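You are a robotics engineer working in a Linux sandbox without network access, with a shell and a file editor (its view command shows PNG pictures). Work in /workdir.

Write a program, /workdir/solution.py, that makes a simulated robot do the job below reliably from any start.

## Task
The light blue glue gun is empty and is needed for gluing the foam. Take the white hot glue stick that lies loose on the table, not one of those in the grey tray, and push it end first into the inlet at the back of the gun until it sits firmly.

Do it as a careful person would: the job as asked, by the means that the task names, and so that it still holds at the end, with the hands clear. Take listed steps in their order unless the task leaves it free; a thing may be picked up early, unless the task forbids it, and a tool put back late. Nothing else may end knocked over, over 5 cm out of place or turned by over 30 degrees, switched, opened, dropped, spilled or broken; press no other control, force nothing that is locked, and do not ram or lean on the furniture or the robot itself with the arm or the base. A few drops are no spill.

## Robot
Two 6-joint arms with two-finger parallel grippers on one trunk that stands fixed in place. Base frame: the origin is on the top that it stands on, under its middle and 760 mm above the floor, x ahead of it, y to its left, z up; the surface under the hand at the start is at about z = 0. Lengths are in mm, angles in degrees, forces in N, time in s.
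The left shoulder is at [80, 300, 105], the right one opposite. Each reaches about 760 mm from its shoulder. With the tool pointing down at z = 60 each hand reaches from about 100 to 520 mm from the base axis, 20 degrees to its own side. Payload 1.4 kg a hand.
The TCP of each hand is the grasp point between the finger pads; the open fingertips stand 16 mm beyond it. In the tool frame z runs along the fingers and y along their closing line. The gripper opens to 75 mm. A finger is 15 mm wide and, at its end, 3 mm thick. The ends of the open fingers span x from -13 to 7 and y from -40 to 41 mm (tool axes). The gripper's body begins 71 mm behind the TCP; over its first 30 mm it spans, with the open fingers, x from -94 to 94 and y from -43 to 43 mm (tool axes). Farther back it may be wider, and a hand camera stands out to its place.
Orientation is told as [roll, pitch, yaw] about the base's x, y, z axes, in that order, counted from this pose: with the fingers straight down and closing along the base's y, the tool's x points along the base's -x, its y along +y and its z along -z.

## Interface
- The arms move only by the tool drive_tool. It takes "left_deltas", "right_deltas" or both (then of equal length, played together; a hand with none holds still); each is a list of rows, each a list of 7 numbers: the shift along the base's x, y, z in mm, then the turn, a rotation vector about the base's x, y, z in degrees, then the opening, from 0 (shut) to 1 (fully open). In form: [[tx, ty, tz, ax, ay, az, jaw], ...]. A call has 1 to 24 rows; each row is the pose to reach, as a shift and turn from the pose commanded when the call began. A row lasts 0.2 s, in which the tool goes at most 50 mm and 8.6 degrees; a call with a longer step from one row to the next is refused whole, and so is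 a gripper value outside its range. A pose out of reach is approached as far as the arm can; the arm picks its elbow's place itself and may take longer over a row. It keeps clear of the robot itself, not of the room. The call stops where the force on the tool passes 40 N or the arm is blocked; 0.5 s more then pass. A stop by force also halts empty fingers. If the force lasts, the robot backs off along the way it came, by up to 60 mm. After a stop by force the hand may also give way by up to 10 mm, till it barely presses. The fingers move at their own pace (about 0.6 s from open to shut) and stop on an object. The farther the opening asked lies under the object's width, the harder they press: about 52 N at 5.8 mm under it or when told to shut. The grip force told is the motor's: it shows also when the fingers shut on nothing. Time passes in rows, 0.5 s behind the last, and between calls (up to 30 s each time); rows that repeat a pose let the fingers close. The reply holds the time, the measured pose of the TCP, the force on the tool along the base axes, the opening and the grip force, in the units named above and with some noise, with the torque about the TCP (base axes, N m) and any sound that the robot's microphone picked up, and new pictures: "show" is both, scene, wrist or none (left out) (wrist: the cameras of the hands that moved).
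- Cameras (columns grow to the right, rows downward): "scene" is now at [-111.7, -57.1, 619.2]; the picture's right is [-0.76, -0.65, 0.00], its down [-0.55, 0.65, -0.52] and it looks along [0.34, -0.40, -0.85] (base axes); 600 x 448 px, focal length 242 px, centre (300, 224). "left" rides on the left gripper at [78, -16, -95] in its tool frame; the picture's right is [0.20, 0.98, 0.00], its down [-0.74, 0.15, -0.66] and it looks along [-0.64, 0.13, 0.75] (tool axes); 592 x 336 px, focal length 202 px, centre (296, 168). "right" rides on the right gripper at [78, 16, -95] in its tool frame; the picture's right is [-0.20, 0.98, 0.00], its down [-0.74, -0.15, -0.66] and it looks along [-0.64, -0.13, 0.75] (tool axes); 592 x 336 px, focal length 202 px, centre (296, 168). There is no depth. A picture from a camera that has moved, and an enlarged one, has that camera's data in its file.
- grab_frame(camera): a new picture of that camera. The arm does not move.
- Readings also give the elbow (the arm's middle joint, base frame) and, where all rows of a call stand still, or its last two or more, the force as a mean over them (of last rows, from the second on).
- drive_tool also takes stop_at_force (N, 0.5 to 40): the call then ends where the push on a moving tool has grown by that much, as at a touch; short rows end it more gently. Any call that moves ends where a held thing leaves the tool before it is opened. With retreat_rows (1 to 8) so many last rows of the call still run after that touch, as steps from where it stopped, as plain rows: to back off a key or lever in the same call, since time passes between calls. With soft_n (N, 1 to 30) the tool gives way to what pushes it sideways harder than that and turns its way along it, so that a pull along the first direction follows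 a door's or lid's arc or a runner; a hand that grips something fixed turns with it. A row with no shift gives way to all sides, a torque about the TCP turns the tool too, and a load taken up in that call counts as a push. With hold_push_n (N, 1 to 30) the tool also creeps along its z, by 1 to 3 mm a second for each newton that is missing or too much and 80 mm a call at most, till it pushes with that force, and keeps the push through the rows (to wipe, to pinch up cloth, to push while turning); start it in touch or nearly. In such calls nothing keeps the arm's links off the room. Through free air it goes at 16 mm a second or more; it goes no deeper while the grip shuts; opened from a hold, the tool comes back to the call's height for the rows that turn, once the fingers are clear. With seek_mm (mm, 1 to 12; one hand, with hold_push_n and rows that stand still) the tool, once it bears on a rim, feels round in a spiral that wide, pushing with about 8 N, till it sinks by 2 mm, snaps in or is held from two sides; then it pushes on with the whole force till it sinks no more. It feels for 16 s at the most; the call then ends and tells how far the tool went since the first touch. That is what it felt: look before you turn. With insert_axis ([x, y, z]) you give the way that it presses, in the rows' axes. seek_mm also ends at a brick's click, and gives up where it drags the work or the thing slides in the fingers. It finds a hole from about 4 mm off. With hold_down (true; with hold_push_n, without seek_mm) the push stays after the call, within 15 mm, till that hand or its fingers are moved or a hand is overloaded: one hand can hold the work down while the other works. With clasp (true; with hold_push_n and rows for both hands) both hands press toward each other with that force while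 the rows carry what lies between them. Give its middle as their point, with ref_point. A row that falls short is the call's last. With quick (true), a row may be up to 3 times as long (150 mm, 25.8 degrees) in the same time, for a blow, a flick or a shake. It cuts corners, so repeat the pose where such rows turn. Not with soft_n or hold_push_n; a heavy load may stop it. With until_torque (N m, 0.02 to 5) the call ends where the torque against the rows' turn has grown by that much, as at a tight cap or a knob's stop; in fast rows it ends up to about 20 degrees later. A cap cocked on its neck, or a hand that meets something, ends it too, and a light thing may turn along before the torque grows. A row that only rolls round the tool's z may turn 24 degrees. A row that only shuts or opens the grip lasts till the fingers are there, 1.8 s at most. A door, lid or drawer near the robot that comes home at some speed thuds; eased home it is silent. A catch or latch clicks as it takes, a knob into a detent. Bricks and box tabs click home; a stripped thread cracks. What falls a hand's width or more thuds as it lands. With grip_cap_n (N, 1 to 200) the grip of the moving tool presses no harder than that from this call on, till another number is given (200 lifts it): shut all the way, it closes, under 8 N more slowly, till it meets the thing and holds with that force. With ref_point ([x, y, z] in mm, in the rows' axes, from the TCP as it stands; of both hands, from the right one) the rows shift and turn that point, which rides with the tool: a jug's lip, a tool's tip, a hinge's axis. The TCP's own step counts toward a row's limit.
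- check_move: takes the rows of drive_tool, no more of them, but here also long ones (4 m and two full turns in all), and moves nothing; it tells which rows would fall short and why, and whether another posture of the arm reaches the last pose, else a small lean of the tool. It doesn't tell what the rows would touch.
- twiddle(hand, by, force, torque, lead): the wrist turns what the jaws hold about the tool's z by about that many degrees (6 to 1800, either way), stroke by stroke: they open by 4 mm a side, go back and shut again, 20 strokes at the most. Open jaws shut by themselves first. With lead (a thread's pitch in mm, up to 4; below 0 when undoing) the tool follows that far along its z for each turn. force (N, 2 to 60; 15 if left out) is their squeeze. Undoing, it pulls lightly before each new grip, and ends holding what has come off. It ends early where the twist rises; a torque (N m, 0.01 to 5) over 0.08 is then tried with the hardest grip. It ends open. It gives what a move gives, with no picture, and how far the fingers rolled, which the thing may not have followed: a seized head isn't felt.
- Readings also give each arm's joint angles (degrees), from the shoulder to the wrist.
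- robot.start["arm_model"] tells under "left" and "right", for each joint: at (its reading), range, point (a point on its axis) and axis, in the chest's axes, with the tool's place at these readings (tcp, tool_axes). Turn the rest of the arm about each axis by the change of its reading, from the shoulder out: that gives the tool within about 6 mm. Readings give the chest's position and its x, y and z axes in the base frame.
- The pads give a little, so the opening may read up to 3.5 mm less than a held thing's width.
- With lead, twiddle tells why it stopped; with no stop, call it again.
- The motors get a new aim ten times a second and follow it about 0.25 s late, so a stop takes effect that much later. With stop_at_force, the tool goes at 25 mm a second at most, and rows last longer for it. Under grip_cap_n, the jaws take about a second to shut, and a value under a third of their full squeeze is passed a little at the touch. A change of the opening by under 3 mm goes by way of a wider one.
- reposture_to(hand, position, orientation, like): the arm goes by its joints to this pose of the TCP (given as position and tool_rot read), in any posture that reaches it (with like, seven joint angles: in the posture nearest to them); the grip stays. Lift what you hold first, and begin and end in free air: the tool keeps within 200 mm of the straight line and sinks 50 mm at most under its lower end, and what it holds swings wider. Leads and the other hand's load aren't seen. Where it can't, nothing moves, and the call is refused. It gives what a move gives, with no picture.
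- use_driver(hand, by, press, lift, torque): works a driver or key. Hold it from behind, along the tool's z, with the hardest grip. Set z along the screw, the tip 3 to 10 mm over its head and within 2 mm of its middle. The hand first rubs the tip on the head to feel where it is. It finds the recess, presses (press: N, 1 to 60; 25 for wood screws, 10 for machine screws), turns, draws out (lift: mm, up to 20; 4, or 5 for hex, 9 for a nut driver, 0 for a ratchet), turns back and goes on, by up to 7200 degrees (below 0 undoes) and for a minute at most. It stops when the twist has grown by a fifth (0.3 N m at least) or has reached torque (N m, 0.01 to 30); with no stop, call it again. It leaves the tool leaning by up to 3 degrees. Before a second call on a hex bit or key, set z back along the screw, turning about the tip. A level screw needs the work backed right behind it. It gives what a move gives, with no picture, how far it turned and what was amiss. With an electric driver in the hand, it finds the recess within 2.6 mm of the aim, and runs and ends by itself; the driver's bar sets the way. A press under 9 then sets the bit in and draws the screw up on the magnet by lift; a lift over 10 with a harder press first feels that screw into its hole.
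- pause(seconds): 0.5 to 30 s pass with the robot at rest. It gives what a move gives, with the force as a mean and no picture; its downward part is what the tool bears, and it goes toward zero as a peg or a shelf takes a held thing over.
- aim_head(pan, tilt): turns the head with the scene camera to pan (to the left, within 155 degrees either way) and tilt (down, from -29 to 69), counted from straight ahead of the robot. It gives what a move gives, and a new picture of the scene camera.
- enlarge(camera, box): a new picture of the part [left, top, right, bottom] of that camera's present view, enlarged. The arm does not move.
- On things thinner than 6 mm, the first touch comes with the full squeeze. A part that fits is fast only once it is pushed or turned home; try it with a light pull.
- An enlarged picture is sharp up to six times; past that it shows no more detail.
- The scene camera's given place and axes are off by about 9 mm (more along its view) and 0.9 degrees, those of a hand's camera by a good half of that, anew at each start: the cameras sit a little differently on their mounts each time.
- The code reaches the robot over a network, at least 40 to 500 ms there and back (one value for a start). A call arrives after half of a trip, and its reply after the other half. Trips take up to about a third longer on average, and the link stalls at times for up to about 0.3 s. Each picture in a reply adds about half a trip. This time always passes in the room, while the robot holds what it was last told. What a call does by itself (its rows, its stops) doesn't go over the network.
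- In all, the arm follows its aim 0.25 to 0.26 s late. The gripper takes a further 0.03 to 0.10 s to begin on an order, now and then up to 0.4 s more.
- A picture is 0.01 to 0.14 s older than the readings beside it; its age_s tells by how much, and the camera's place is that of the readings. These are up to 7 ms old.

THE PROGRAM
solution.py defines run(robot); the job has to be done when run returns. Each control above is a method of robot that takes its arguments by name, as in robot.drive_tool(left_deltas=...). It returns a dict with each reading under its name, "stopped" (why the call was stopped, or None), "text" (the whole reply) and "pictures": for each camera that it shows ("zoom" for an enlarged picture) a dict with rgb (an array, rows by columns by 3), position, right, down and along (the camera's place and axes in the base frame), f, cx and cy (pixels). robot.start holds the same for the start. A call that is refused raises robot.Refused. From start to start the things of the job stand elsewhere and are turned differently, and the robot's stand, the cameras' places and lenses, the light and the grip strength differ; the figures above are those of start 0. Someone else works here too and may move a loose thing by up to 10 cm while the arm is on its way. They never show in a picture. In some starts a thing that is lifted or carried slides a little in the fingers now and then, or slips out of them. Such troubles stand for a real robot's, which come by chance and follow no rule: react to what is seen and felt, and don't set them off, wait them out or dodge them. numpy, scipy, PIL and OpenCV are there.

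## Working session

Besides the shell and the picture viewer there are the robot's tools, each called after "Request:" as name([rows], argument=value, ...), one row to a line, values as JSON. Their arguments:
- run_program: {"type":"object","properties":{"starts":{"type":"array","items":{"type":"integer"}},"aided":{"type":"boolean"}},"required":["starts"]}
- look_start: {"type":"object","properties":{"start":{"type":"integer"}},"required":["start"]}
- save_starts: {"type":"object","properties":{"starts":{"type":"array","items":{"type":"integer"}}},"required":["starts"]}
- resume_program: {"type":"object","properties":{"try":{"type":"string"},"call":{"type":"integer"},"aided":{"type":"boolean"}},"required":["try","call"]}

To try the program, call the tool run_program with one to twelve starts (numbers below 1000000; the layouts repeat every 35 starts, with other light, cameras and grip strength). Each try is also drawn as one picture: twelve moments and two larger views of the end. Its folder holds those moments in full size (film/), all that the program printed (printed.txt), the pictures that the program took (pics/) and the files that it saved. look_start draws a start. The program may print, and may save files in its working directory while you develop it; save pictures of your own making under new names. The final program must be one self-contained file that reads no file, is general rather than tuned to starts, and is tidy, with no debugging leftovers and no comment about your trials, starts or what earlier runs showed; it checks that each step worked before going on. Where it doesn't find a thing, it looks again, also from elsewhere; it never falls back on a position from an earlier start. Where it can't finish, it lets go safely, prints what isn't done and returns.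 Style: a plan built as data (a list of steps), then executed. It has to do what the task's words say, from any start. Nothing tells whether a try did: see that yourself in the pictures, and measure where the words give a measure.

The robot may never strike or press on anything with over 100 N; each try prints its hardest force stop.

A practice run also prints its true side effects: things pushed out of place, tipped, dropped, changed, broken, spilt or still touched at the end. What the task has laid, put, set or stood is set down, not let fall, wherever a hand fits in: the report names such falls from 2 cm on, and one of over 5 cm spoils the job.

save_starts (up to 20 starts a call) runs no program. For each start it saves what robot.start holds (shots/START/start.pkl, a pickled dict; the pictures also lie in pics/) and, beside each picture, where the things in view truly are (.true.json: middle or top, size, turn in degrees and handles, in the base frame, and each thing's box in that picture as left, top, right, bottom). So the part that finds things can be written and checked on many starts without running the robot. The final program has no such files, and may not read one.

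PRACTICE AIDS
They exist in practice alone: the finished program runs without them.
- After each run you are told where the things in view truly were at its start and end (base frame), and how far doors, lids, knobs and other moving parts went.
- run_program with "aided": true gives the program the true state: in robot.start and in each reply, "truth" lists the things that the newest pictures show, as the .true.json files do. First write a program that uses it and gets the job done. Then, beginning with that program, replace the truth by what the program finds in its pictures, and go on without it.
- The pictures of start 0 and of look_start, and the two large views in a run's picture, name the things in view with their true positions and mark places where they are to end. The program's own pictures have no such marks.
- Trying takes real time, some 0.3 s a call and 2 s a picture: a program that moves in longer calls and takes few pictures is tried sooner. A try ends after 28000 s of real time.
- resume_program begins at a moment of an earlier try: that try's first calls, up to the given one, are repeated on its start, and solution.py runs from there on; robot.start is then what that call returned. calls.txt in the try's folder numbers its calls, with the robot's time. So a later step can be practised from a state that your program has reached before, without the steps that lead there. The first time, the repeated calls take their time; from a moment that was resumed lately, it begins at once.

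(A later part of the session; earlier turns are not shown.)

```bash
cd /workdir && cat plan.py kin.py
```

```text
from fine import *
# ---------------------------------------------------------------- choosing poses and ways
CAMERA_AT = {'left': np.array([78, -16, -95.0]), 'right': np.array([78, 16, -95.0])}
PICK_POINT = np.array([-2, 0, 12.0])  # where the fingers pinch a stick that lies on the table
PUSH_POINT = np.array([-2, 0, 3.0])  # where they pinch it to push it home
FREE_DEPTH, SEATED_DEPTH = 28.0, 42.0  # this far the stick slides in with no force, and this far it can be pushed
STANDOFF = 35.0  # the tip is first brought this far behind the inlet
FEED_ROLLS = np.arange(-110, 111, 10.0)
NOTHING = np.zeros((0, 4))
GUN_BODY = np.array([(x, 0, 2, 20) for x in range(14, 90, 14)] + [(20 - k * 3, 0, -30 - k * 15, 20) for k in range(5)])
GUN_PARTS = np.array([(104, 0, 0, 12), (121, 0, 0, 8), (50, 0, -30, 12), (56, 0, -48, 12), (-18, 0, -92, 12),
                      (104, 22, -20, 10), (104, -22, -20, 10), (122, 32, -27, 10), (122, -32, -27, 10)])
FINGER_BALLS, ARM_BALLS = 24, 51
Viewpoints = namedtuple('Viewpoints', 'cost position axes eyes q balls')


def balls_at(pose, balls):
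    return np.column_stack([place(pose, balls[:, :3]), balls[:, 3]])


def stick_balls(tip, way):
    return np.array([(*(tip - k * way), 6) for k in np.linspace(4, STICK_LEN - 4, 8)])


def hand_balls(side, gap):
    """Spheres (x, y, z, radius) that fill the hand, in the tool frame; the fingers come first."""
    fingers = [(x, s * (gap / 2 + y), z, r) for s in (1, -1)
               for z, y, r, xs in ((9, 2, 7, (-2,)), (-5, 4, 9, (-3, -15)), (-20, 8, 11, (-5, -22, -38)),
                                   (-38, 12, 14, (-8, -30, -52)), (-55, 16, 16, (-10, -42, -75))) for x in xs]
    palm = [(x, y, -82, 21) for x in (-12, -45, -78) for y in (-26, 0, 26)]
    camera = CAMERA_AT[side]
    return np.array(fingers + palm + [(-44, 0, -108, 34), (-44, 0, -135, 34), (5, 0, -110, 16),
                                      (40, camera[1] / 2, -108, 14), (80, camera[1], -105, 26)])


def arm_balls(side, q, gap, load=NOTHING):
    """Spheres that fill hand, load and arm at these joint angles; the last five are the upper arm and its foot."""
    position, axes, (shoulder, elbow, wrist, knuckle) = forward(side, q)
    hand = np.vstack([hand_balls(side, gap), load])
    links = [(knuckle, 40), ((wrist + knuckle) / 2, 38)]
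    links += [(wrist + (elbow - wrist) * k, 42 + 16 * k) for k in np.linspace(0, 1, 6)]
    links += [(elbow + (shoulder - elbow) * k, 42) for k in (0.25, 0.5, 0.75, 1)] + [(0 * shoulder + BASE[side] - 60 * Z, 50)]
    centres = np.concatenate([position[..., None, :] + hand[:, :3] @ np.swapaxes(axes, -1, -2),
                              np.stack([c for c, _ in links], -2)], -2)
    radii = np.append(hand[:, 3], [r for _, r in links])
    return np.concatenate([centres, np.broadcast_to(radii[:, None], centres.shape[:-1] + (1,))], -1)


def room_of_each(a, b):
    """How far each sphere of one set is from the nearest of another."""
    p, q = a[..., :3], b[..., :3]
    square = (p * p).sum(-1)[..., :, None] + (q * q).sum(-1)[..., None, :] - 2 * p @ np.swapaxes(q, -1, -2)
    return (np.sqrt(np.maximum(square, 0)) - b[..., None, :, 3]).min(-1, initial=500) - a[..., 3]


def room_between(a, b):
    return room_of_each(a, b).min(-1)


def room_around(balls, things, floor):
    """How far each moving sphere of an arm stays from the table, the mast, the work space's sides, its foot and things."""
    x, y, z, r = np.moveaxis(balls[..., :-2, :], -1, 0)
    mast = np.hypot(x + 0.15 * z, y) - np.where(z - r < 50, 48, 25)
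    room = np.minimum.reduce([z - floor, mast, np.maximum(500 - np.abs(y), z - 190), 700 - x]) - r
    room[..., :-11] = np.minimum(room[..., :-11], room_of_each(balls[..., :-13, :], balls[..., -5:, :]))
    return np.minimum(room, room_of_each(balls[..., :-2, :], things))


def view_past(balls, eye, points):
    """For each line of sight from an eye to a point, how far it passes from the spheres."""
    way, length = unit(points - eye), np.linalg.norm(points - eye, axis=-1)
    d = balls[..., None, :, :3] - eye[..., None, :]
    along = np.clip((d * way[:, None]).sum(-1), 0, length[:, None])
    return (np.linalg.norm(d - along[..., None] * way[:, None], axis=-1) - balls[..., None, :, 3]).min(-1)


def short_of(value, enough):
    """A cost that is nil where the value is ample and grows steeply as it runs out."""
    lack = np.maximum(0, 1 - value / enough)
    return lack ** 2 + 5 * np.maximum(0, lack - 0.9)


def pose_cost(side, poses, gap, things, tried, floor=10):
    """The cost of candidate pose sequences (arrays of positions and axes), and the arm's spheres for each pose.

    A sequence costs more if it begins much like one of the (side, pose) that were tried before."""
    cost, filled = 0, []
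    for pose in poses:
        q, margin = inverse(side, *pose)
        filled.append(arm_balls(side, q, gap))
        cost = np.maximum(cost, 3 * short_of(margin, 15) + 3 * short_of(room_around(filled[-1], things, floor).min(-1), 25))
    for position, axes in (pose for hand, pose in tried if hand == side):
        cost = cost + np.exp(-((poses[0][0] - position) ** 2).sum(-1) / 1600 - ((poses[0][1] - axes) ** 2).sum((-1, -2)) / 0.2)
    return cost, filled


def slanted(degrees):
    """A way in the plane of the finger pads: 0 is the tool's x, 90 its z, 180 its -x."""
    return turn(-Y, degrees) @ X


def along_bore(gun, point, way, roll, x):
    """Tool poses that put a point of the tool at x on the gun's axis, with a way of the tool along the axis."""
    side = unit(np.cross(np.cross(way, Y), way)) * np.where(way[..., :1] < 0, -1, 1)
    axes = gun[1] @ turn(X, np.asarray(roll) + 180.0) @ np.stack([way, side, np.cross(way, side)], -2)
    return place(gun, x * X) - axes @ point, axes


def angle_about_bore(gun, eyes):
    at = within(gun, eyes)
    return np.degrees(np.arctan2(at[..., 1], at[..., 2]))


def rate_feeding(side, gun, tip, way, head, tried):
    """For each of the rolls about the gun's axis, the cost for this hand to feed the stick in."""
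    far, near, deep = (along_bore(gun, tip, way, FEED_ROLLS, x) for x in (-STANDOFF, -5, FREE_DEPTH))
    cost, filled = pose_cost(side, [far, near, deep, shifted(deep, -45 * Z)], 8, balls_at(gun, GUN_BODY[2:]), tried)
    sight = view_past(filled[1], head, place(gun, [[-35, 0, 0], [-15, 0, 0], [5, 0, 0], [40, 0, 0]]))
    return cost + 0.3 * np.clip(1 - sight / 10, 0, 1.5).mean(-1) + 0.3 * (FEED_ROLLS / 90) ** 2


def lying_frame(tip, tail):
    """A frame at the tip of a lying stick, with x along it and z up."""
    return tip, turn(Z, heading_of(tip - tail))


def picking_pose(tip, tail, slant, out, roll):
    """The pinch of a lying stick, out from its tip."""
    return along_bore(lying_frame(tip, tail), PICK_POINT, slanted(slant), roll, -np.asarray(out)[..., None])


def standing_in_way(pic, balls):
    """How likely it is that something on the table reaches up to one of the spheres."""
    bottoms = balls[..., :3] - balls[..., 3:] * Z
    covered = np.min([clutter(pic, bottoms * [1, 1, share])[0] for share in (0, 0.5, 1)], 0)
    return 1 - np.prod(1 - 0.3 * covered * np.clip(1 - bottoms[..., 2] / 85, 0, 1), -1)


def choose_pick(ends, gun, head, pic, tried):
    """The best way to pick the stick up and feed it in: (cost, hand, tip's index, slant, out, roll)."""
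    outs, rolls = (g.ravel() for g in np.meshgrid([62, 68, 74, 80.0], [0, -8, 8, -16, 16, -24, 24.0]))
    things = balls_at(gun, np.vstack([GUN_BODY, GUN_PARTS]))
    prints = np.array([(x, s * y, 0) for x in range(-14, 15, 2) for y in (7, 10, 13, 16) for s in (1, -1)])
    best = []
    for side in BASE:
        for slant in (0, 10, 22, 154, 168):
            feeding = rate_feeding(side, gun, PICK_POINT + 68 * slanted(slant), slanted(slant), head, tried).min()
            for k in (0, 1):
                grip = picking_pose(ends[k], ends[1 - k], slant, outs, rolls)
                cost, filled = pose_cost(side, [grip, (grip[0] + 50 * Z, grip[1])], 22, things, tried, floor=-40)
                other, dark = clutter(pic, place(lying_frame(ends[k], ends[1 - k]), prints - outs[:, None, None] * X))
                cost = (cost + feeding + 1.5 * other.mean(-1) + 12 * dark.mean(-1) + 2 * (rolls / 24) ** 2
                        + 3 * standing_in_way(pic, filled[0][:, 2:-13]) + 0.3 * ((outs - 70) / 10) ** 2 + 0.3 * (slant > 90))
                best.append((cost.min(), side, k, slant, outs[cost.argmin()], rolls[cost.argmin()]))
    return min(best)


def viewpoints(side, lens, points, gap, load):
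    """Reachable poses from which this hand's camera looks down at the points, each with a cost."""
    bearing, height, roll, distance, raised, aside = np.random.default_rng(0).uniform(
        [0, 28, 0, 160, 10, -25], [360, 85, 360, 440, 28, 25], (24000, 6)).T
    aim = turn(Z, bearing) @ turn(Y, 90 + height) @ turn(Z, roll)
    axes, eyes = aim @ turn(X, aside) @ turn(Y, raised), points.mean(0) - aim[..., 2] * distance[:, None]
    position = eyes - axes @ CAMERA_AT[side]
    q, margin = inverse(side, position, axes)
    position, axes, eyes, distance, q, margin = (v[margin > 3] for v in (position, axes, eyes, distance, q, margin))
    balls, local = arm_balls(side, q, gap, load), (points - position[:, None]) @ axes
    uv = project(lens, local)
    border = np.minimum(uv, lens['rgb'].shape[1::-1] - uv).min(-1)
    own = np.vstack([hand_balls(side, gap)[:-2], load])
    past_hand = view_past(own, CAMERA_AT[side], local.reshape(-1, 3)).reshape(border.shape)
    cost = (short_of(margin, 10) + 5 * short_of(room_around(balls, NOTHING, 40).min(-1), 40) + distance / 600
            + (2 * short_of(np.maximum(border, 0), 35) + short_of(np.maximum(past_hand + 4, 0), 12)).mean(-1))
    return Viewpoints(*(v[cost < cost.min(initial=99) + 1.5] for v in (cost, position, axes, eyes, q, balls)))


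def hidden(balls, eyes, points):
    """A cost for the points that lie behind the spheres, as seen from each eye."""
    return 3 * np.mean([short_of(np.maximum(view_past(balls, eyes.reshape(-1, 3), p) + 5, 0), 16) for p in points], 0)


def obstructed(views, points, things):
    """The cost of viewpoints for coming near things, or for looking through the other arm."""
    return 5 * short_of(room_between(views.balls, things), 40) + hidden(things[:ARM_BALLS], views.eyes, points)


def holding_pose(gun, x, lean, facing):
    """A pinch across the barrel's upper half, x from the inlet, the fingers leaning about the gun's y."""
    axes = gun[1] @ turn(Y, 180.0 - np.asarray(lean)) @ turn(Z, facing)
    return place(gun, np.multiply.outer(x, X) + 3 * Z) - 4 * axes[..., 2], axes


def choose_team(gun, depth, tried):
    """Which hand holds the gun, in which pose, and in which pose the other pinches the stick: (cost, holder, poses)."""
    holds = [g.ravel() for g in np.meshgrid([45, 58, 70.0], np.arange(-45, 61, 7.5), [0, 180.0])]
    slants, rolls = (g.ravel() for g in np.meshgrid(np.arange(-10, 191, 10.0), np.arange(-180, 180, 10.0)))
    hold, push = holding_pose(gun, *holds), along_bore(gun, PUSH_POINT, slanted(slants), rolls, depth - STICK_LEN + 18)
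    pushed_home = push[0] + (SEATED_DEPTH + 8 - depth) * gun[1][:, 0], push[1]
    body, best = balls_at(gun, GUN_BODY), []
    for holder in BASE:
        hold_cost, held = pose_cost(holder, [hold, shifted(hold, -60 * Z)], 45, balls_at(gun, GUN_PARTS), tried, floor=-5)
        hold_cost += 3 * short_of(room_between(held[0][:, FINGER_BALLS:], body), 15) + 0.2 * ((holds[1] - 15) / 50) ** 2
        push_cost, pushed = pose_cost(OTHER[holder], [push, pushed_home, shifted(push, -45 * Z)], 20, body, tried)
        push_cost += 0.3 * np.cos(np.radians(slants)) ** 2
        i, j = np.argsort(hold_cost)[:30], np.argsort(push_cost)[:120]
        apart = np.minimum(*(room_between(held[0][i][:, None], p[j][None]) for p in pushed[1:]))
        cost = hold_cost[i][:, None] + push_cost[j] + 3 * short_of(apart, 45)
        a, b = np.unravel_index(cost.argmin(), cost.shape)
        best.append((cost[a, b], holder, tuple(v[i[a]] for v in hold), tuple(v[j[b]] for v in push)))
    return min(best, key=lambda b: b[0])


def find_way(side, start, goal, gap, things, load):
    """Joint angles from start to goal that keep clear of things, by the shortest chain of random stations; or None."""
    ends = arm_balls(side, np.array([start, goal]), gap, load)
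    room_at_ends = room_around(ends, things, 20)
    least_margin = min(1, inverse(side, *forward(side, np.array([start, goal]))[:2])[1].min()) - 0.01

    def free(q):
        balls = arm_balls(side, q, gap, load)
        from_ends = np.linalg.norm(balls[:, None, :-2, :3] - ends[:, :-2, :3], axis=-1)
        needed = np.minimum(25, (room_at_ends - 3 + 0.15 * from_ends).min(1))
        in_reach = inverse(side, *forward(side, q)[:2])[1] >= least_margin
        return in_reach & (room_around(balls, things, 20) >= needed).all(-1)

    chance = np.random.default_rng(0)
    stations = (chance.dirichlet([0.5, 0.5, 0.3], (400, 1)) * np.array([start, goal, PARKED]).T).sum(-1)
    stations = np.clip(stations + chance.normal(size=(400, 6)) * chance.uniform(2, 30, (400, 1)), LOWEST + 4, HIGHEST - 4)
    stations = np.vstack([start, goal, PARKED, stations[free(stations)][:150]])
    apart = np.linalg.norm((stations[:, None] - stations) * [1, 1, 1, 0.6, 0.5, 0.3], axis=-1)
    length, legs = apart + 5, {}
    for _ in range(1500):
        following = dijkstra(length, indices=1, return_predecessors=True)[1]
        path, a = [], 0
        while following[a] >= 0 and np.isfinite(length[a, following[a]]):
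            b = following[a]
            if (a, b) not in legs:
                legs[a, b] = np.linspace(stations[a], stations[b], int(apart[a, b] / 3) + 2)[1:]
                if not free(legs[a, b]).all():
                    length[a, b] = length[b, a] = np.inf
                    break
            path, a = path + [legs[a, b]], b
        if a == 1:
            return np.vstack(path)
        if following[0] < 0:
            break
    return None
from collections import namedtuple
from contextlib import suppress

import cv2
import numpy as np
from scipy import ndimage as ndi
from scipy.sparse.csgraph import dijkstra
from scipy.spatial.transform import Rotation as Rot, Slerp

# ---------------------------------------------------------------- geometry
# A pose is (position, axes); the columns of axes are the frame's x, y and z.
X, Y, Z = np.eye(3)


def unit(v):
    v = np.asarray(v, float)
    return v / np.maximum(np.linalg.norm(v, axis=-1, keepdims=True), 1e-9)


def turn(axis, degrees):
    return Rot.from_rotvec(np.multiply.outer(degrees, unit(axis)), degrees=True).as_matrix()


def turn_between(a, b):
    """The rotation vector, in degrees, that takes the axes a to the axes b."""
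    return Rot.from_matrix(b @ a.T).as_rotvec(degrees=True)


def turn_onto(a, b):
    """The least turn that takes the way a to the way b."""
    return turn(np.cross(a, b), np.degrees(np.arctan2(np.linalg.norm(np.cross(a, b)), a @ b)))


def flat(degrees):
    return np.array([np.cos(np.radians(degrees)), np.sin(np.radians(degrees)), 0.0])


def heading_of(v):
    return float(np.degrees(np.arctan2(v[1], v[0])))


def place(pose, points):
    return pose[0] + np.asarray(points, float) @ pose[1].T


def within(pose, points):
    return (np.asarray(points, float) - pose[0]) @ pose[1]


def shifted(pose, by):
    """The pose moved along its own axes."""
    return pose[0] + pose[1] @ np.asarray(by, float), pose[1]


# ---------------------------------------------------------------- the arms' kinematics
# Joints: swing, shoulder, elbow, wrist pitch, wrist yaw, roll.
UPPER_ARM, FOREARM, FOREARM_BEND, WRIST, HAND, CRANK = 264.0, 252.3, np.radians(13.77), 73.8, 166.6, 43.8
LOWEST, HIGHEST = np.array([-140, -88, 2, -88, -88, -118.0]), np.array([140, 118, 175, 88, 88, 118.0])
BASE = {'left': np.array([60, 300, 105.0]), 'right': np.array([60, -300, 105.0])}
OTHER = {'left': 'right', 'right': 'left'}
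PARKED = np.array([0, -35, 80, 85, 0, 0.0])


def forward(side, q):
    """Tool position, tool axes and the places of shoulder, elbow and the two wrist joints."""
    a = np.radians(q)[..., None]
    out = np.cos(a[..., 0, :]) * X + np.sin(a[..., 0, :]) * Y
    lean = lambda t: np.sin(t) * out + np.cos(t) * Z
    pitch = a[..., 1, :] + a[..., 2, :] + a[..., 3, :]
    shoulder = BASE[side] + 20 * out
    elbow = shoulder + UPPER_ARM * lean(a[..., 1, :])
    wrist = elbow + FOREARM * lean(a[..., 1, :] + a[..., 2, :] - FOREARM_BEND)
    knuckle = wrist + WRIST * lean(pitch)
    z = np.cos(a[..., 4, :]) * lean(pitch) + np.sin(a[..., 4, :]) * np.cross(Z, out)
    x = lean(pitch + np.pi / 2)
    x = np.cos(a[..., 5, :]) * x + np.sin(a[..., 5, :]) * np.cross(z, x)
    return knuckle + HAND * z + CRANK * x, np.stack([x, np.cross(z, x), z], -1), (shoulder, elbow, wrist, knuckle)


def inverse(side, position, axes):
    """Joint angles for a tool pose, and how many degrees they stay from their limits (below 0: out of reach)."""
    x, z = axes[..., 0], axes[..., 2]
    knuckle = position - HAND * z - CRANK * x - BASE[side]
    radius, out = np.hypot(knuckle[..., 0], knuckle[..., 1]), unit(knuckle * [1, 1, 0])
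    yaw = np.arcsin(np.clip((z * np.cross(Z, out)).sum(-1), -1, 1))
    pitch = np.arctan2((z * out).sum(-1), z[..., 2]) % (2 * np.pi)
    r, h = radius - 20 - WRIST * np.sin(pitch), knuckle[..., 2] - WRIST * np.cos(pitch)
    stretch = (r * r + h * h - UPPER_ARM ** 2 - FOREARM ** 2) / (2 * UPPER_ARM * FOREARM)
    fold = np.arccos(np.clip(stretch, -1, 1))
    shoulder = np.arctan2(r, h) - np.arctan2(FOREARM * np.sin(fold), UPPER_ARM + FOREARM * np.cos(fold))
    level = np.cos(pitch)[..., None] * out - np.sin(pitch)[..., None] * Z
    roll = np.arctan2((x * np.cross(z, level)).sum(-1), (x * level).sum(-1))
    q = np.degrees(np.stack([np.arctan2(out[..., 1], out[..., 0]), shoulder, fold + FOREARM_BEND,
                             pitch - shoulder - fold - FOREARM_BEND, yaw, roll], -1))
    margin = np.minimum(q - LOWEST, HIGHEST - q).min(-1)
    margin = np.minimum(margin, np.where(stretch < 1, np.degrees(fold) / 2 - 6, -100 * (stretch - 1) - 6))
    return q, np.minimum(margin, (radius - 70) / 3)
```

```bash
cd /workdir && cat vis.py gunfit.py fine.py
```

```text
from kin import *
STICK_LEN, STICK_R = 100.0, 3.5


def project(pic, points):
    d = np.asarray(points, float) - pic['position']
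    z = np.maximum(d @ pic['along'], 1.0)
    return np.stack([pic['cx'] + pic['f'] * (d @ pic['right']) / z,
                     pic['cy'] + pic['f'] * (d @ pic['down']) / z], -1)


def rays(pic, uv):
    uv = np.asarray(uv, float)
    return unit(pic['along'] + (uv[..., :1] - pic['cx']) / pic['f'] * pic['right']
                + (uv[..., 1:] - pic['cy']) / pic['f'] * pic['down'])


def on_plane(pic, uv, z):
    d = rays(pic, uv)
    return pic['position'] + d * (z - pic['position'][2]) / np.minimum(d[..., 2:], -1e-3)


def inside(pic, uv, border=1):
    h, w = pic['rgb'].shape[:2]
    return (uv >= border).all(-1) & (uv[..., 0] <= w - border) & (uv[..., 1] <= h - border)


def sample(img, uv):
    uv = (uv - 0.5).astype(np.float32)
    return cv2.remap(img, uv[..., 0], uv[..., 1], cv2.INTER_LINEAR, borderMode=cv2.BORDER_REPLICATE)


def log_colour(pic, blur=0.6):
    return np.log(cv2.GaussianBlur(pic['rgb'].astype(np.float32), (0, 0), blur) + 12)


def stick_candidates(pic, centre, half, z=STICK_R, cell=1.5, most=6):
    """Pale bars of the stick's size on the table, best first: (score, middle, heading)."""
    img = log_colour(pic)
    n = int(half / cell)
    grid = np.arange(-n, n + 1) * cell
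    steps = lambda mm: int(round(mm / cell))

    def patch(deg):
        pts = np.array([*centre[:2], z]) + grid[None, :, None] * flat(deg) + grid[:, None, None] * flat(deg + 90)
        uv = project(pic, pts)
        return pts, sample(img, uv), inside(pic, uv)

    _, top, seen = patch(0)
    warm = (top[..., 0] - top[..., 2])[seen]
    if warm.size < 100:
        return []
    wood = np.percentile(warm, 75)
    found = []
    for deg in range(0, 180, 3):
        pts, top, seen = patch(deg)
        top = ndi.uniform_filter(top, (max(1, steps(3)), steps(5), 1))
        blue, warm = top[..., 2], top[..., 0] - top[..., 2]
        sides = lambda a, mm: (np.roll(a, steps(mm), 0), np.roll(a, -steps(mm), 0))
        core = np.minimum(*sides(blue, 1.5))
        ridge = np.clip((core - np.maximum(*sides(blue, 7))) / 0.12, -0.5, 1) * seen
        pale = np.clip((np.maximum(*sides(warm, 7.5)) - warm) / 0.08, 0, 1)
        ridge = np.where(ridge > 0, ridge * pale, ridge)
        woody = np.clip((warm - wood + 0.22) / 0.1, 0, 1)
        mean = lambda a, mm: ndi.uniform_filter1d(a, steps(mm), axis=1, mode='constant')
        tail = mean(np.maximum(ridge, 0), 15)
        beyond = np.roll(tail, steps(62), 1) + np.roll(tail, -steps(62), 1)
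        score = mean(ridge, 96) * (0.6 + 0.2 * mean(sum(sides(woody, 9)), 110)) - 0.2 * beyond
        score[:, :steps(45)] = score[:, -steps(45):] = score[:steps(10)] = score[-steps(10):] = 0
        for i, j in zip(*np.nonzero((score > 0.3) & (score == ndi.maximum_filter(score, (5, 21))))):
            found.append((float(score[i, j] + 0.01 * (core[i, j] - blue[i - steps(7), j])), pts[i, j], float(deg)))
    best = []
    for c in sorted(found, key=lambda c: -c[0]):
        if all(np.linalg.norm(c[1] - b[1]) > 40 for b in best):
            best.append(c)
    return best[:most]
from vis import *
# The gun's frame: origin in the middle of the inlet's face, x into the barrel, z to the gun's top.
BARREL_SLOPE, INLET_HEIGHT = 36.0, 94.0
RING_R, BORE_R = 7.0, 4.0
DARK_MARKS = np.array([[0, 0, 4], [48, 0, 22], [72, 0, 20.5], [112, 0, 2]])  # ring, lamp, dot, nozzle


def gun_shell():
    arc = np.radians(np.linspace(0, 90, 5))
    barrel = [(x, s * (w - r + r * np.cos(a)), z + up * r * np.sin(a))
              for x, top, foot, w, r in [(2.0, 9.5, -11.3, 9.5, 4), (7.7, 14.4, -17.6, 13.5, 7.6),
                                         (36.4, 21.7, -17, 13.5, 7.9), (83.8, 20.3, -16.8, 13.5, 7.4),
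                                         (94, 14.8, -11.3, 12.6, 6.5), (101, 7.3, -7.8, 7, 6.3)]
              for z, up in ((top - r, 1), (foot + r, -1)) for s in (1, -1) for a in arc]
    handle = [(x + r * np.cos(a), s * w, z + r * np.sin(a))
              for x, z in [(6.5, -16.9), (36.2, -14.7), (21.3, -95.9), (-6.5, -96)]
              for r, w in ((2.9, 9.2), (2.0, 11.2), (0, 12.1)) for s in (1, -1)
              for a in np.radians(np.arange(0, 360, 45))]
    return np.array(barrel), np.unique(np.round(handle, 2), axis=0)


GUN_SHELL = gun_shell()


def standing(inlet_xy, heading):
    return np.array([*inlet_xy[:2], INLET_HEIGHT]), turn([0, 0, 1], heading) @ turn([0, 1, 0], BARREL_SLOPE)


def blueness(pic):
    c = cv2.GaussianBlur(pic['rgb'].astype(np.float32), (0, 0), 0.8)
    return (c[..., 1] - c[..., 0]) / (c[..., 1] + c[..., 0] + 10), c.max(2)


def outline(pic, pose):
    """The convex outlines of barrel and handle in the picture."""
    hulls = []
    for part in GUN_SHELL:
        uv = project(pic, pose[0] + part @ pose[1].T)
        hulls.append(uv[cv2.convexHull(uv.astype(np.float32), returnPoints=False)[:, 0]])
    return hulls


def outline_distance(hulls, uv):
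    """Signed distance in pixels of points from the gun's outline, below zero inside."""
    each = []
    for h in hulls:
        edge = np.roll(h, -1, 0) - h
        normal = unit(np.stack([edge[:, 1], -edge[:, 0]], 1))
        each.append((uv @ normal.T - (h * normal).sum(1)).max(1))
    return np.min(each, 0)


def silhouette(pic, pose, shrink=1):
    h, w = pic['rgb'].shape[:2]
    mask = np.zeros((h // shrink, w // shrink), np.uint8)
    for hull in outline(pic, pose):
        cv2.fillConvexPoly(mask, np.clip((hull / shrink - 0.5) * 16, -1e6, 1e6).astype(np.int32), 1, shift=4)
    return mask > 0


def gun_mask(pic):
    """Light blue pixels, the threshold set between the strongest blue in view and neutral grey."""
    blue, light = blueness(pic)
    lit = np.where(light > 45, blue, -1)
    strong = np.percentile(lit, 99)
    return ndi.binary_opening(lit > max(0.03, strong - 0.12), iterations=1), light


def gun_places(pic):
    """Where there is much light blue in the picture, likeliest first."""
    blue, light = blueness(pic)
    mm = 800 / pic['f']
    mass = cv2.GaussianBlur(np.clip(blue - 0.04, 0, 0.12) * (light > 70), (0, 0), 18 / mm)
    rows, cols = np.nonzero((mass == ndi.maximum_filter(mass, int(100 / mm))) & (mass > 0.01))
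    order = np.argsort(-mass[rows, cols])
    return list(on_plane(pic, np.stack([cols, rows], 1)[order].reshape(-1, 2), 60))


def fit_standing_gun(pic, near):
    """The standing gun whose silhouette best covers the blue about a place: (overlap, pose)."""
    mask, light = gun_mask(pic)
    h, w = mask.shape
    uv = np.stack(np.meshgrid(np.arange(w), np.arange(h)), -1) + 0.5
    mask &= np.linalg.norm(on_plane(pic, uv, 60) - near, axis=-1) < 130
    small = cv2.resize(mask.astype(np.float32), (w // 2, h // 2), interpolation=cv2.INTER_AREA)

    def gain(x):
        cover = silhouette(pic, standing(x[:2], x[2]), 2)
        return (small[cover].sum() * 2 - cover.sum()) / max(cover.sum(), 1), cover

    trials = []
    for heading in range(0, 360, 12):
        cover = gain([*near[:2], heading])[1].astype(np.float32)
        if cover.any():
            pad = 70
            match = cv2.matchTemplate(cv2.copyMakeBorder(small, pad, pad, pad, pad, cv2.BORDER_CONSTANT), cover, cv2.TM_CCORR)
            shift = 2.0 * (np.array(cv2.minMaxLoc(match)[3]) - pad)
            inlet = on_plane(pic, project(pic, [*near[:2], INLET_HEIGHT]) + shift, INLET_HEIGHT)
            trials.append(np.array([*inlet[:2], heading]))
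    best = (0.0, standing(near, 0))
    if mask.sum() < 50:
        return best
    body = np.percentile(light[mask], 70)
    darkest = ndi.minimum_filter(light, max(1, int(5 * pic['f'] / np.linalg.norm(near - pic['position']))))
    for x in sorted(trials, key=lambda x: -gain(x)[0])[:6]:
        now = gain(x)[0]
        for step in (4, 2, 1, 0.5):
            for _ in range(12):
                value, y = max(((gain(x + d)[0], x + d) for d in step * np.vstack([np.eye(3), -np.eye(3)])),
                               key=lambda t: t[0])
                if value <= now:
                    break
                now, x = value, y
        origin, axes = standing(x[:2], x[2])
        marks = sample(darkest, project(pic, origin + DARK_MARKS @ axes.T)[None])
        score = 0.35 * (now + 1) + 0.3 * np.clip(2.5 - 3 * marks / body, 0, 1).mean()
        if score > best[0]:
            best = (float(score), (origin, axes))
    return best
from gunfit import *
def rim_points(pic, pose, every=2.0):
    """Points along the gun's visible outline: in the gun's frame, in the picture, and the outward normals."""
    hulls, found = outline(pic, pose), []
    for k, part in enumerate(GUN_SHELL):
        uv = project(pic, pose[0] + part @ pose[1].T)
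        ring = cv2.convexHull(uv.astype(np.float32), returnPoints=False)[:, 0]
        ring = np.append(ring, ring[0])
        run = np.append(0, np.cumsum(np.linalg.norm(np.diff(uv[ring], axis=0), axis=1)))
        at = np.arange(0, run[-1], every * scale_at(pic, pose[0]))
        i = np.searchsorted(run, at, 'right') - 1
        share = ((at - run[i]) / (run[i + 1] - run[i]))[:, None]
        points = part[ring[i]] * (1 - share) + part[ring[i + 1]] * share
        along = unit(uv[ring[i + 1]] - uv[ring[i]])
        here = project(pic, pose[0] + points @ pose[1].T)
        keep = inside(pic, here, 4) & (outline_distance([hulls[1 - k]], here) > 1.5 * scale_at(pic, pose[0]))
        found.append(np.hstack([points, here, along[:, ::-1] * [1, -1]])[keep])
    found = np.vstack(found)
    return found[:, :3], found[:, 3:5], found[:, 5:]


def scale_at(pic, point):
    """Pixels to the millimetre at a point."""
    return pic['f'] / max((point - pic['position']) @ pic['along'], 30.0)


def peak(values):
    """Place of each row's maximum, to a fraction of a sample, and its height."""
    i = np.clip(values.argmax(1), 1, values.shape[1] - 2)
    a, b, c = (values[np.arange(len(i)), i + k] for k in (-1, 0, 1))
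    return i + np.clip(0.5 * (a - c) / np.minimum(a - 2 * b + c, -1e-9), -1, 1), b


def moved(pose, x, about=(45, 0, -15)):
    axes = Rot.from_rotvec(x[3:], degrees=True).as_matrix() @ pose[1]
    return pose[0] + (pose[1] - axes) @ about + x[:3], axes


def shift_onto_gun(pic, pose, reach):
    """The pose shifted across the view to where its silhouette covers the most blue."""
    shrink = max(1, int(scale_at(pic, pose[0]) * 1.5))
    mask = gun_mask(pic)[0]
    h, w = np.array(mask.shape) // shrink
    blue = cv2.resize(mask[:h * shrink, :w * shrink].astype(np.float32), (w, h), interpolation=cv2.INTER_AREA) - 0.2
    pad = int(reach * scale_at(pic, pose[0]) / shrink) + 1
    match = cv2.matchTemplate(cv2.copyMakeBorder(blue, pad, pad, pad, pad, cv2.BORDER_CONSTANT),
                              silhouette(pic, pose, shrink).astype(np.float32), cv2.TM_CCORR)
    shift = (np.array(cv2.minMaxLoc(match)[3]) - pad) * shrink / scale_at(pic, pose[0] + pose[1] @ [45, 0, -15])
    return pose[0] + shift[0] * pic['right'] + shift[1] * pic['down'], pose[1]


def refine_gun(pic, pose, reach=40):
    """The gun's pose as this camera sees it, fitted to the edge of the blue: (share of the outline found, pose)."""
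    start = shift_onto_gun(pic, pose, reach) if reach else pose
    mask = gun_mask(pic)[0].astype(np.float32)
    rgb = cv2.GaussianBlur(pic['rgb'].astype(np.float32), (0, 0), 0.8)
    tint, x, share = rgb[..., 1] - rgb[..., 0], np.zeros(6), 0.0
    for span in (10, 7, 4, 2.5, 1.5, 1.5):
        points, uv, normal = rim_points(pic, moved(start, x))
        if len(points) < 20:
            return 0.0, pose
        px = scale_at(pic, start[0])
        gap = int(max(4, 2.0 * px))
        steps = np.arange(-int(2 * span * px) - gap - 2, int(2 * span * px) + gap + 3) / 2
        across = uv[:, None] + steps[None, :, None] * normal[:, None]
        blue, fall = sample(mask, across), -np.gradient(sample(tint, across), axis=1)
        gain = np.clip(fall, 0, None)[:, gap:-gap] * blue[:, :-2 * gap] * (1 - blue[:, 2 * gap:])
        where, height = peak(gain * np.exp(-0.5 * (steps[gap:-gap] / (span * px)) ** 2))
        ok = height > 0.4
        if ok.sum() < 15:
            return 0.0, pose
        edge = uv + (steps[gap] + where / 2)[:, None] * normal

        def misfit(x):
            origin, axes = moved(start, x)
            off = ((project(pic, origin + points[ok] @ axes.T) - edge[ok]) * normal[ok]).sum(1) / px
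            return np.append(off / (0.15 * span), x / [10, 10, 10, 2.5, 2.5, 2.5] * 0.7)

        for _ in range(6):
            r = misfit(x)
            weight = np.append(1 / np.sqrt(1 + r[:-6] ** 2), [3.0] * 6)
            slope = np.stack([misfit(x + 0.01 * d) - r for d in np.eye(6)], 1) / 0.01
            x = x - np.linalg.lstsq(slope * weight[:, None], r * weight, rcond=None)[0]
        share = (np.abs(misfit(x)[:-6]) * 0.15 * span < max(0.5, 0.8 / px)).sum() / len(points)
    return float(share), moved(start, x)


def stick_sides(pic, a, b, reach, lean):
    """The two long edges of the stick near the line from a to b: (score, middles at a and b, width)."""
    length = np.linalg.norm(b - a)
    way = (b - a) / length
    side = unit(np.cross(way, a - pic['position']))
    cell = max(0.1, 0.5 / scale_at(pic, (a + b) / 2))
    s = np.arange(-length / 2, length / 2, 1.0)
    extra = STICK_R + 3 + length / 2 * np.tan(np.radians(lean))
    t = np.arange(-reach - extra, reach + extra, cell)
    uv = project(pic, (a + b) / 2 + s[:, None, None] * way + t[None, :, None] * side)
    strip = ndi.uniform_filter1d(sample(log_colour(pic, 0.7), uv), 3, axis=0)
    seen = inside(pic, uv, 2)
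    blur = max(0.3, 1.2 / scale_at(pic, (a + b) / 2))
    slope = ndi.gaussian_filter1d(strip, blur / cell, axis=1, order=1) * blur / cell * 2.5
    rise = slope[..., 2] + (slope[..., 2] - slope[..., 0])
    edges = [np.tanh((np.maximum(k * rise, 0) + 0.4 * np.maximum(-k * rise, 0)) / 0.15) * seen for k in (1, -1)]
    pale = np.clip((strip.min(2) - np.log(60)) / 0.4, 0, 1)
    rows, best = np.arange(len(s))[:, None], (0.0,)
    half = np.arange(int(0.88 * STICK_R / cell), int(1.14 * STICK_R / cell) + 1)
    middles = np.nonzero(np.abs(t) <= reach)[0]
    for tilt in np.tan(np.radians(np.arange(-lean, lean + 0.01, 0.5))):
        cols = np.clip(np.arange(len(t)) + np.round(s * tilt / cell).astype(int)[:, None], 0, len(t) - 1)
        low, high, light = (e[rows, cols].mean(0) for e in (*edges, pale))
        score = np.sqrt(low[middles[:, None] - half] * high[middles[:, None] + half]) * light[middles, None]
        i, j = np.unravel_index(score.argmax(), score.shape)
        if score[i, j] > best[0]:
            best = (float(score[i, j]), t[middles[i]], half[j] * cell, tilt)
    if not best[0]:
        return 0.0, np.array([a, b]), 2 * STICK_R
    fit, near = np.array(best[1:]), np.arange(-int(max(0.9, 2 * blur) / cell), int(max(0.9, 2 * blur) / cell) + 1)
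    rows, terms = np.vstack([rows, rows]), np.array([(1, k, along) for k in (-1, 1) for along in s])
    for _ in range(2):
        cols = np.clip(np.round((terms @ fit - t[0]) / cell).astype(int)[:, None] + near, 0, len(t) - 1)
        where, height = peak(np.abs(rise[rows, cols]) * seen[rows, cols])
        at = t[cols[:, 0]] + where * cell
        for _ in range(5):
            weight = np.tanh(height / 0.15) / np.sqrt(1 + ((at - terms @ fit) / 0.2) ** 2) + 1e-3
            fit = np.linalg.lstsq(np.vstack([terms * weight[:, None], Y]), np.append(at * weight, STICK_R), rcond=None)[0]
    return best[0], np.array([a, b]) + np.outer(fit[0] + fit[2] * length * np.array([-0.5, 0.5]), side), 2 * fit[1]


def stick_end(pic, body, end, short, long):
    """Where the stick ends, up to so much short of or beyond the expected end: (score, distance beyond it)."""
    way, view = unit(end - body), unit(end - pic['position'])
    side = unit(np.cross(way, view))
    stretch = 1 / max(0.4, np.linalg.norm(np.cross(way, view)))
    bulge = 0.85 * STICK_R * abs(way @ view) * stretch
    s, t = bulge + np.arange(-short - 9 * stretch, long + 9 * stretch, 0.25 * stretch), np.arange(-5.5, 5.6, 0.5)
    uv = project(pic, end + s[:, None, None] * way + t[None, :, None] * side)
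    strip = sample(log_colour(pic, 0.7), uv)
    strip = 2 * strip[..., 2] - strip[..., 0]
    smooth = ndi.uniform_filter1d(strip, 5, axis=0)
    sides = np.tanh(np.minimum(np.abs(smooth[:, 2] - smooth[:, 6]), np.abs(smooth[:, -3] - smooth[:, -7])) / 0.12)
    across = np.tanh(np.abs(ndi.gaussian_filter1d(strip[:, 7:-7], 2, axis=0, order=1)) * 5 / 0.3).mean(1)
    before, after = (ndi.uniform_filter1d(np.roll(sides, k), 24) for k in (18, -18))
    score = (before - after + across) * (s - bulge >= -short) * (s - bulge <= long) * inside(pic, uv[:, 11], 6)
    return float(score.max() / 2), s[score.argmax()] - bulge


def lying_stick(pic, ends, reach, lean=8):
    """Measures a stick that lies about between two ends: (score of its sides, of each end, the ends, the width)."""
    middle, way = ends.mean(0), unit(ends[1] - ends[0])
    score, line, width = stick_sides(pic, middle - 42 * way, middle + 42 * way, reach, lean)
    a, b = on_plane(pic, project(pic, line), middle[2])
    ends = (a + b) / 2 + np.outer([-0.5, 0.5], STICK_LEN * unit(b - a))
    found = [stick_end(pic, ends[1 - k], ends[k], reach + 8, reach + 8) for k in (0, 1)]
    scores, beyond = np.array(found).T
    return score, scores, ends + np.outer(beyond * [-1, 1], unit(b - a)), width


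def loose_stick_score(pic, ends, reach, lean=8):
    """How much the thing about between two ends is like a glue stick that lies on the bare table: (score, ends)."""
    sides, tips, ends, width = lying_stick(pic, ends, reach, lean)
    way, along = unit(ends[1] - ends[0]), np.linspace(*ends, 30)[2:-2]
    colour = sample(log_colour(pic), project(pic, along + np.outer([0, -8, 8], np.cross(Z, way))[:, None]))
    warm = np.median(colour[..., 0] - colour[..., 2], axis=1)
    bare = np.clip((warm[1:].max() - warm[0]) / 0.06 + 0.3, 0, 1) * np.clip((warm[1:].max() + 0.05) / 0.1, 0, 1)
    length = np.clip(1.6 - abs(np.linalg.norm(ends[1] - ends[0]) - STICK_LEN) / 12, 0.3, 1)
    thick = np.clip(2.2 - abs(width - 2 * STICK_R - 0.1) / 0.7, 0, 1)
    return float(sides * bare * length * thick * np.clip(0.4 + tips.mean(), 0, 1)), ends


def clutter(pic, points):
    """At points of the table: how little it looks like bare wood, and how dark it is, each from 0 to 1."""
    colour = log_colour(pic)
    warm, light = colour[..., 0] - colour[..., 2], colour[..., 0]
    wood = np.percentile(warm, 75)
    uv = project(pic, points)
    rows = uv.reshape(-1, uv.shape[-2], 2)
    other = np.clip((wood - sample(warm, rows)) / 0.1 - 1, 0, 1).reshape(uv.shape[:-1])
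    dark = np.clip((np.median(light[warm >= wood]) - sample(light, rows)) / 0.3 - 1.3, 0, 1).reshape(uv.shape[:-1])
    return other * inside(pic, uv), dark * inside(pic, uv)


def crossing(sightings, tip, way, reach, lean):
    """Tip and way of a stick, in the gun's frame, that best fit its sightings (eye, ends) and what was expected."""
    rows, values = [np.diag(0.25 / np.array([reach, reach, np.radians(lean), np.radians(lean)]))], [np.zeros(4)]
    for eye, ends in sightings:
        normal, back = unit(np.cross(*(ends - eye))), (tip - ends) @ way
        rows.append([[*normal[1:], *(-b * normal[1:])] for b in back])
        values.append((eye - tip + back[:, None] * way) @ normal)
    change = np.linalg.lstsq(np.vstack(rows), np.hstack(values), rcond=None)[0]
    return tip + [0, *change[:2]], unit(way + [0, *change[2:]])


FINGER_END = np.array([4.0, 2.4, 16.0])  # a finger's front corner, its y counted from the pad
FINGER_OUTLINES = ([(-22, 29), (-1.5, 0), (2, 0.5), (6.3, 10.7), (9, 32)], [(2, 35), (-2, 9), (-2, 1), (2, 0), (21, 29)])


def camera_by_fingers(pic, gap):
    """Where a hand's camera really sits, from the open fingertips in a picture posed in the tool frame."""
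    light = np.log(cv2.GaussianBlur(pic['rgb'].astype(np.float32).mean(2), (0, 0), 0.6) + 12)
    near = np.sign(pic['position'][1])
    corners = np.array([(FINGER_END + gap / 2 * Y) * [1, s, 1] for s in (-near, near)])
    expected = project(pic, corners)
    grid = np.stack(np.meshgrid(np.arange(-30, 30, 0.5), np.arange(-24, 24, 0.5)), -1)
    found = []
    for at, line in zip(expected, np.array(FINGER_OUTLINES)):
        score = 0
        for a, b in zip(line, line[1:]):
            out = 1.7 * unit((b - a)[::-1] * [1, -1])
            for point in np.linspace(a, b, int(np.linalg.norm(b - a) / 2) + 3)[1:-1]:
                there, here = (sample(light, at + grid + (point + k * out) * [near, 1]) for k in (1, -1))
                score = score + np.tanh((there - here) / 0.5) / (1 + point[1] / 30)
        tops = np.argwhere(score == ndi.maximum_filter(score, 9))
        found.append(sorted(((score[i, j], *(at + grid[i, j])) for i, j in tops), reverse=True)[:5])
    best = (0.0, pic['position'])
    for pair in ((a, b) for a in found[0] for b in found[1]):
        across = np.eye(3) - np.einsum('ni,nj->nij', *[rays(pic, np.array(pair)[:, 1:])] * 2)
        eye = np.linalg.solve(across.sum(0), np.einsum('nij,nj->i', across, corners))
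        miss = np.linalg.norm(np.einsum('nij,nj->ni', across, corners - eye))
        score = min(pair[0][0], pair[1][0]) / 28
        if miss < 3 and np.linalg.norm(eye - pic['position']) < 35 and score > best[0]:
            best = (score, eye)
    return best


def posed_in(pose, pic):
    """The picture with its camera's place and axes told in another frame."""
    return {**pic, 'position': within(pose, pic['position']), **{k: pic[k] @ pose[1] for k in ('right', 'down', 'along')}}


def posed_by(pose, pic):
    """The reverse of posed_in."""
    return {**pic, 'position': place(pose, pic['position']), **{k: pose[1] @ pic[k] for k in ('right', 'down', 'along')}}
```

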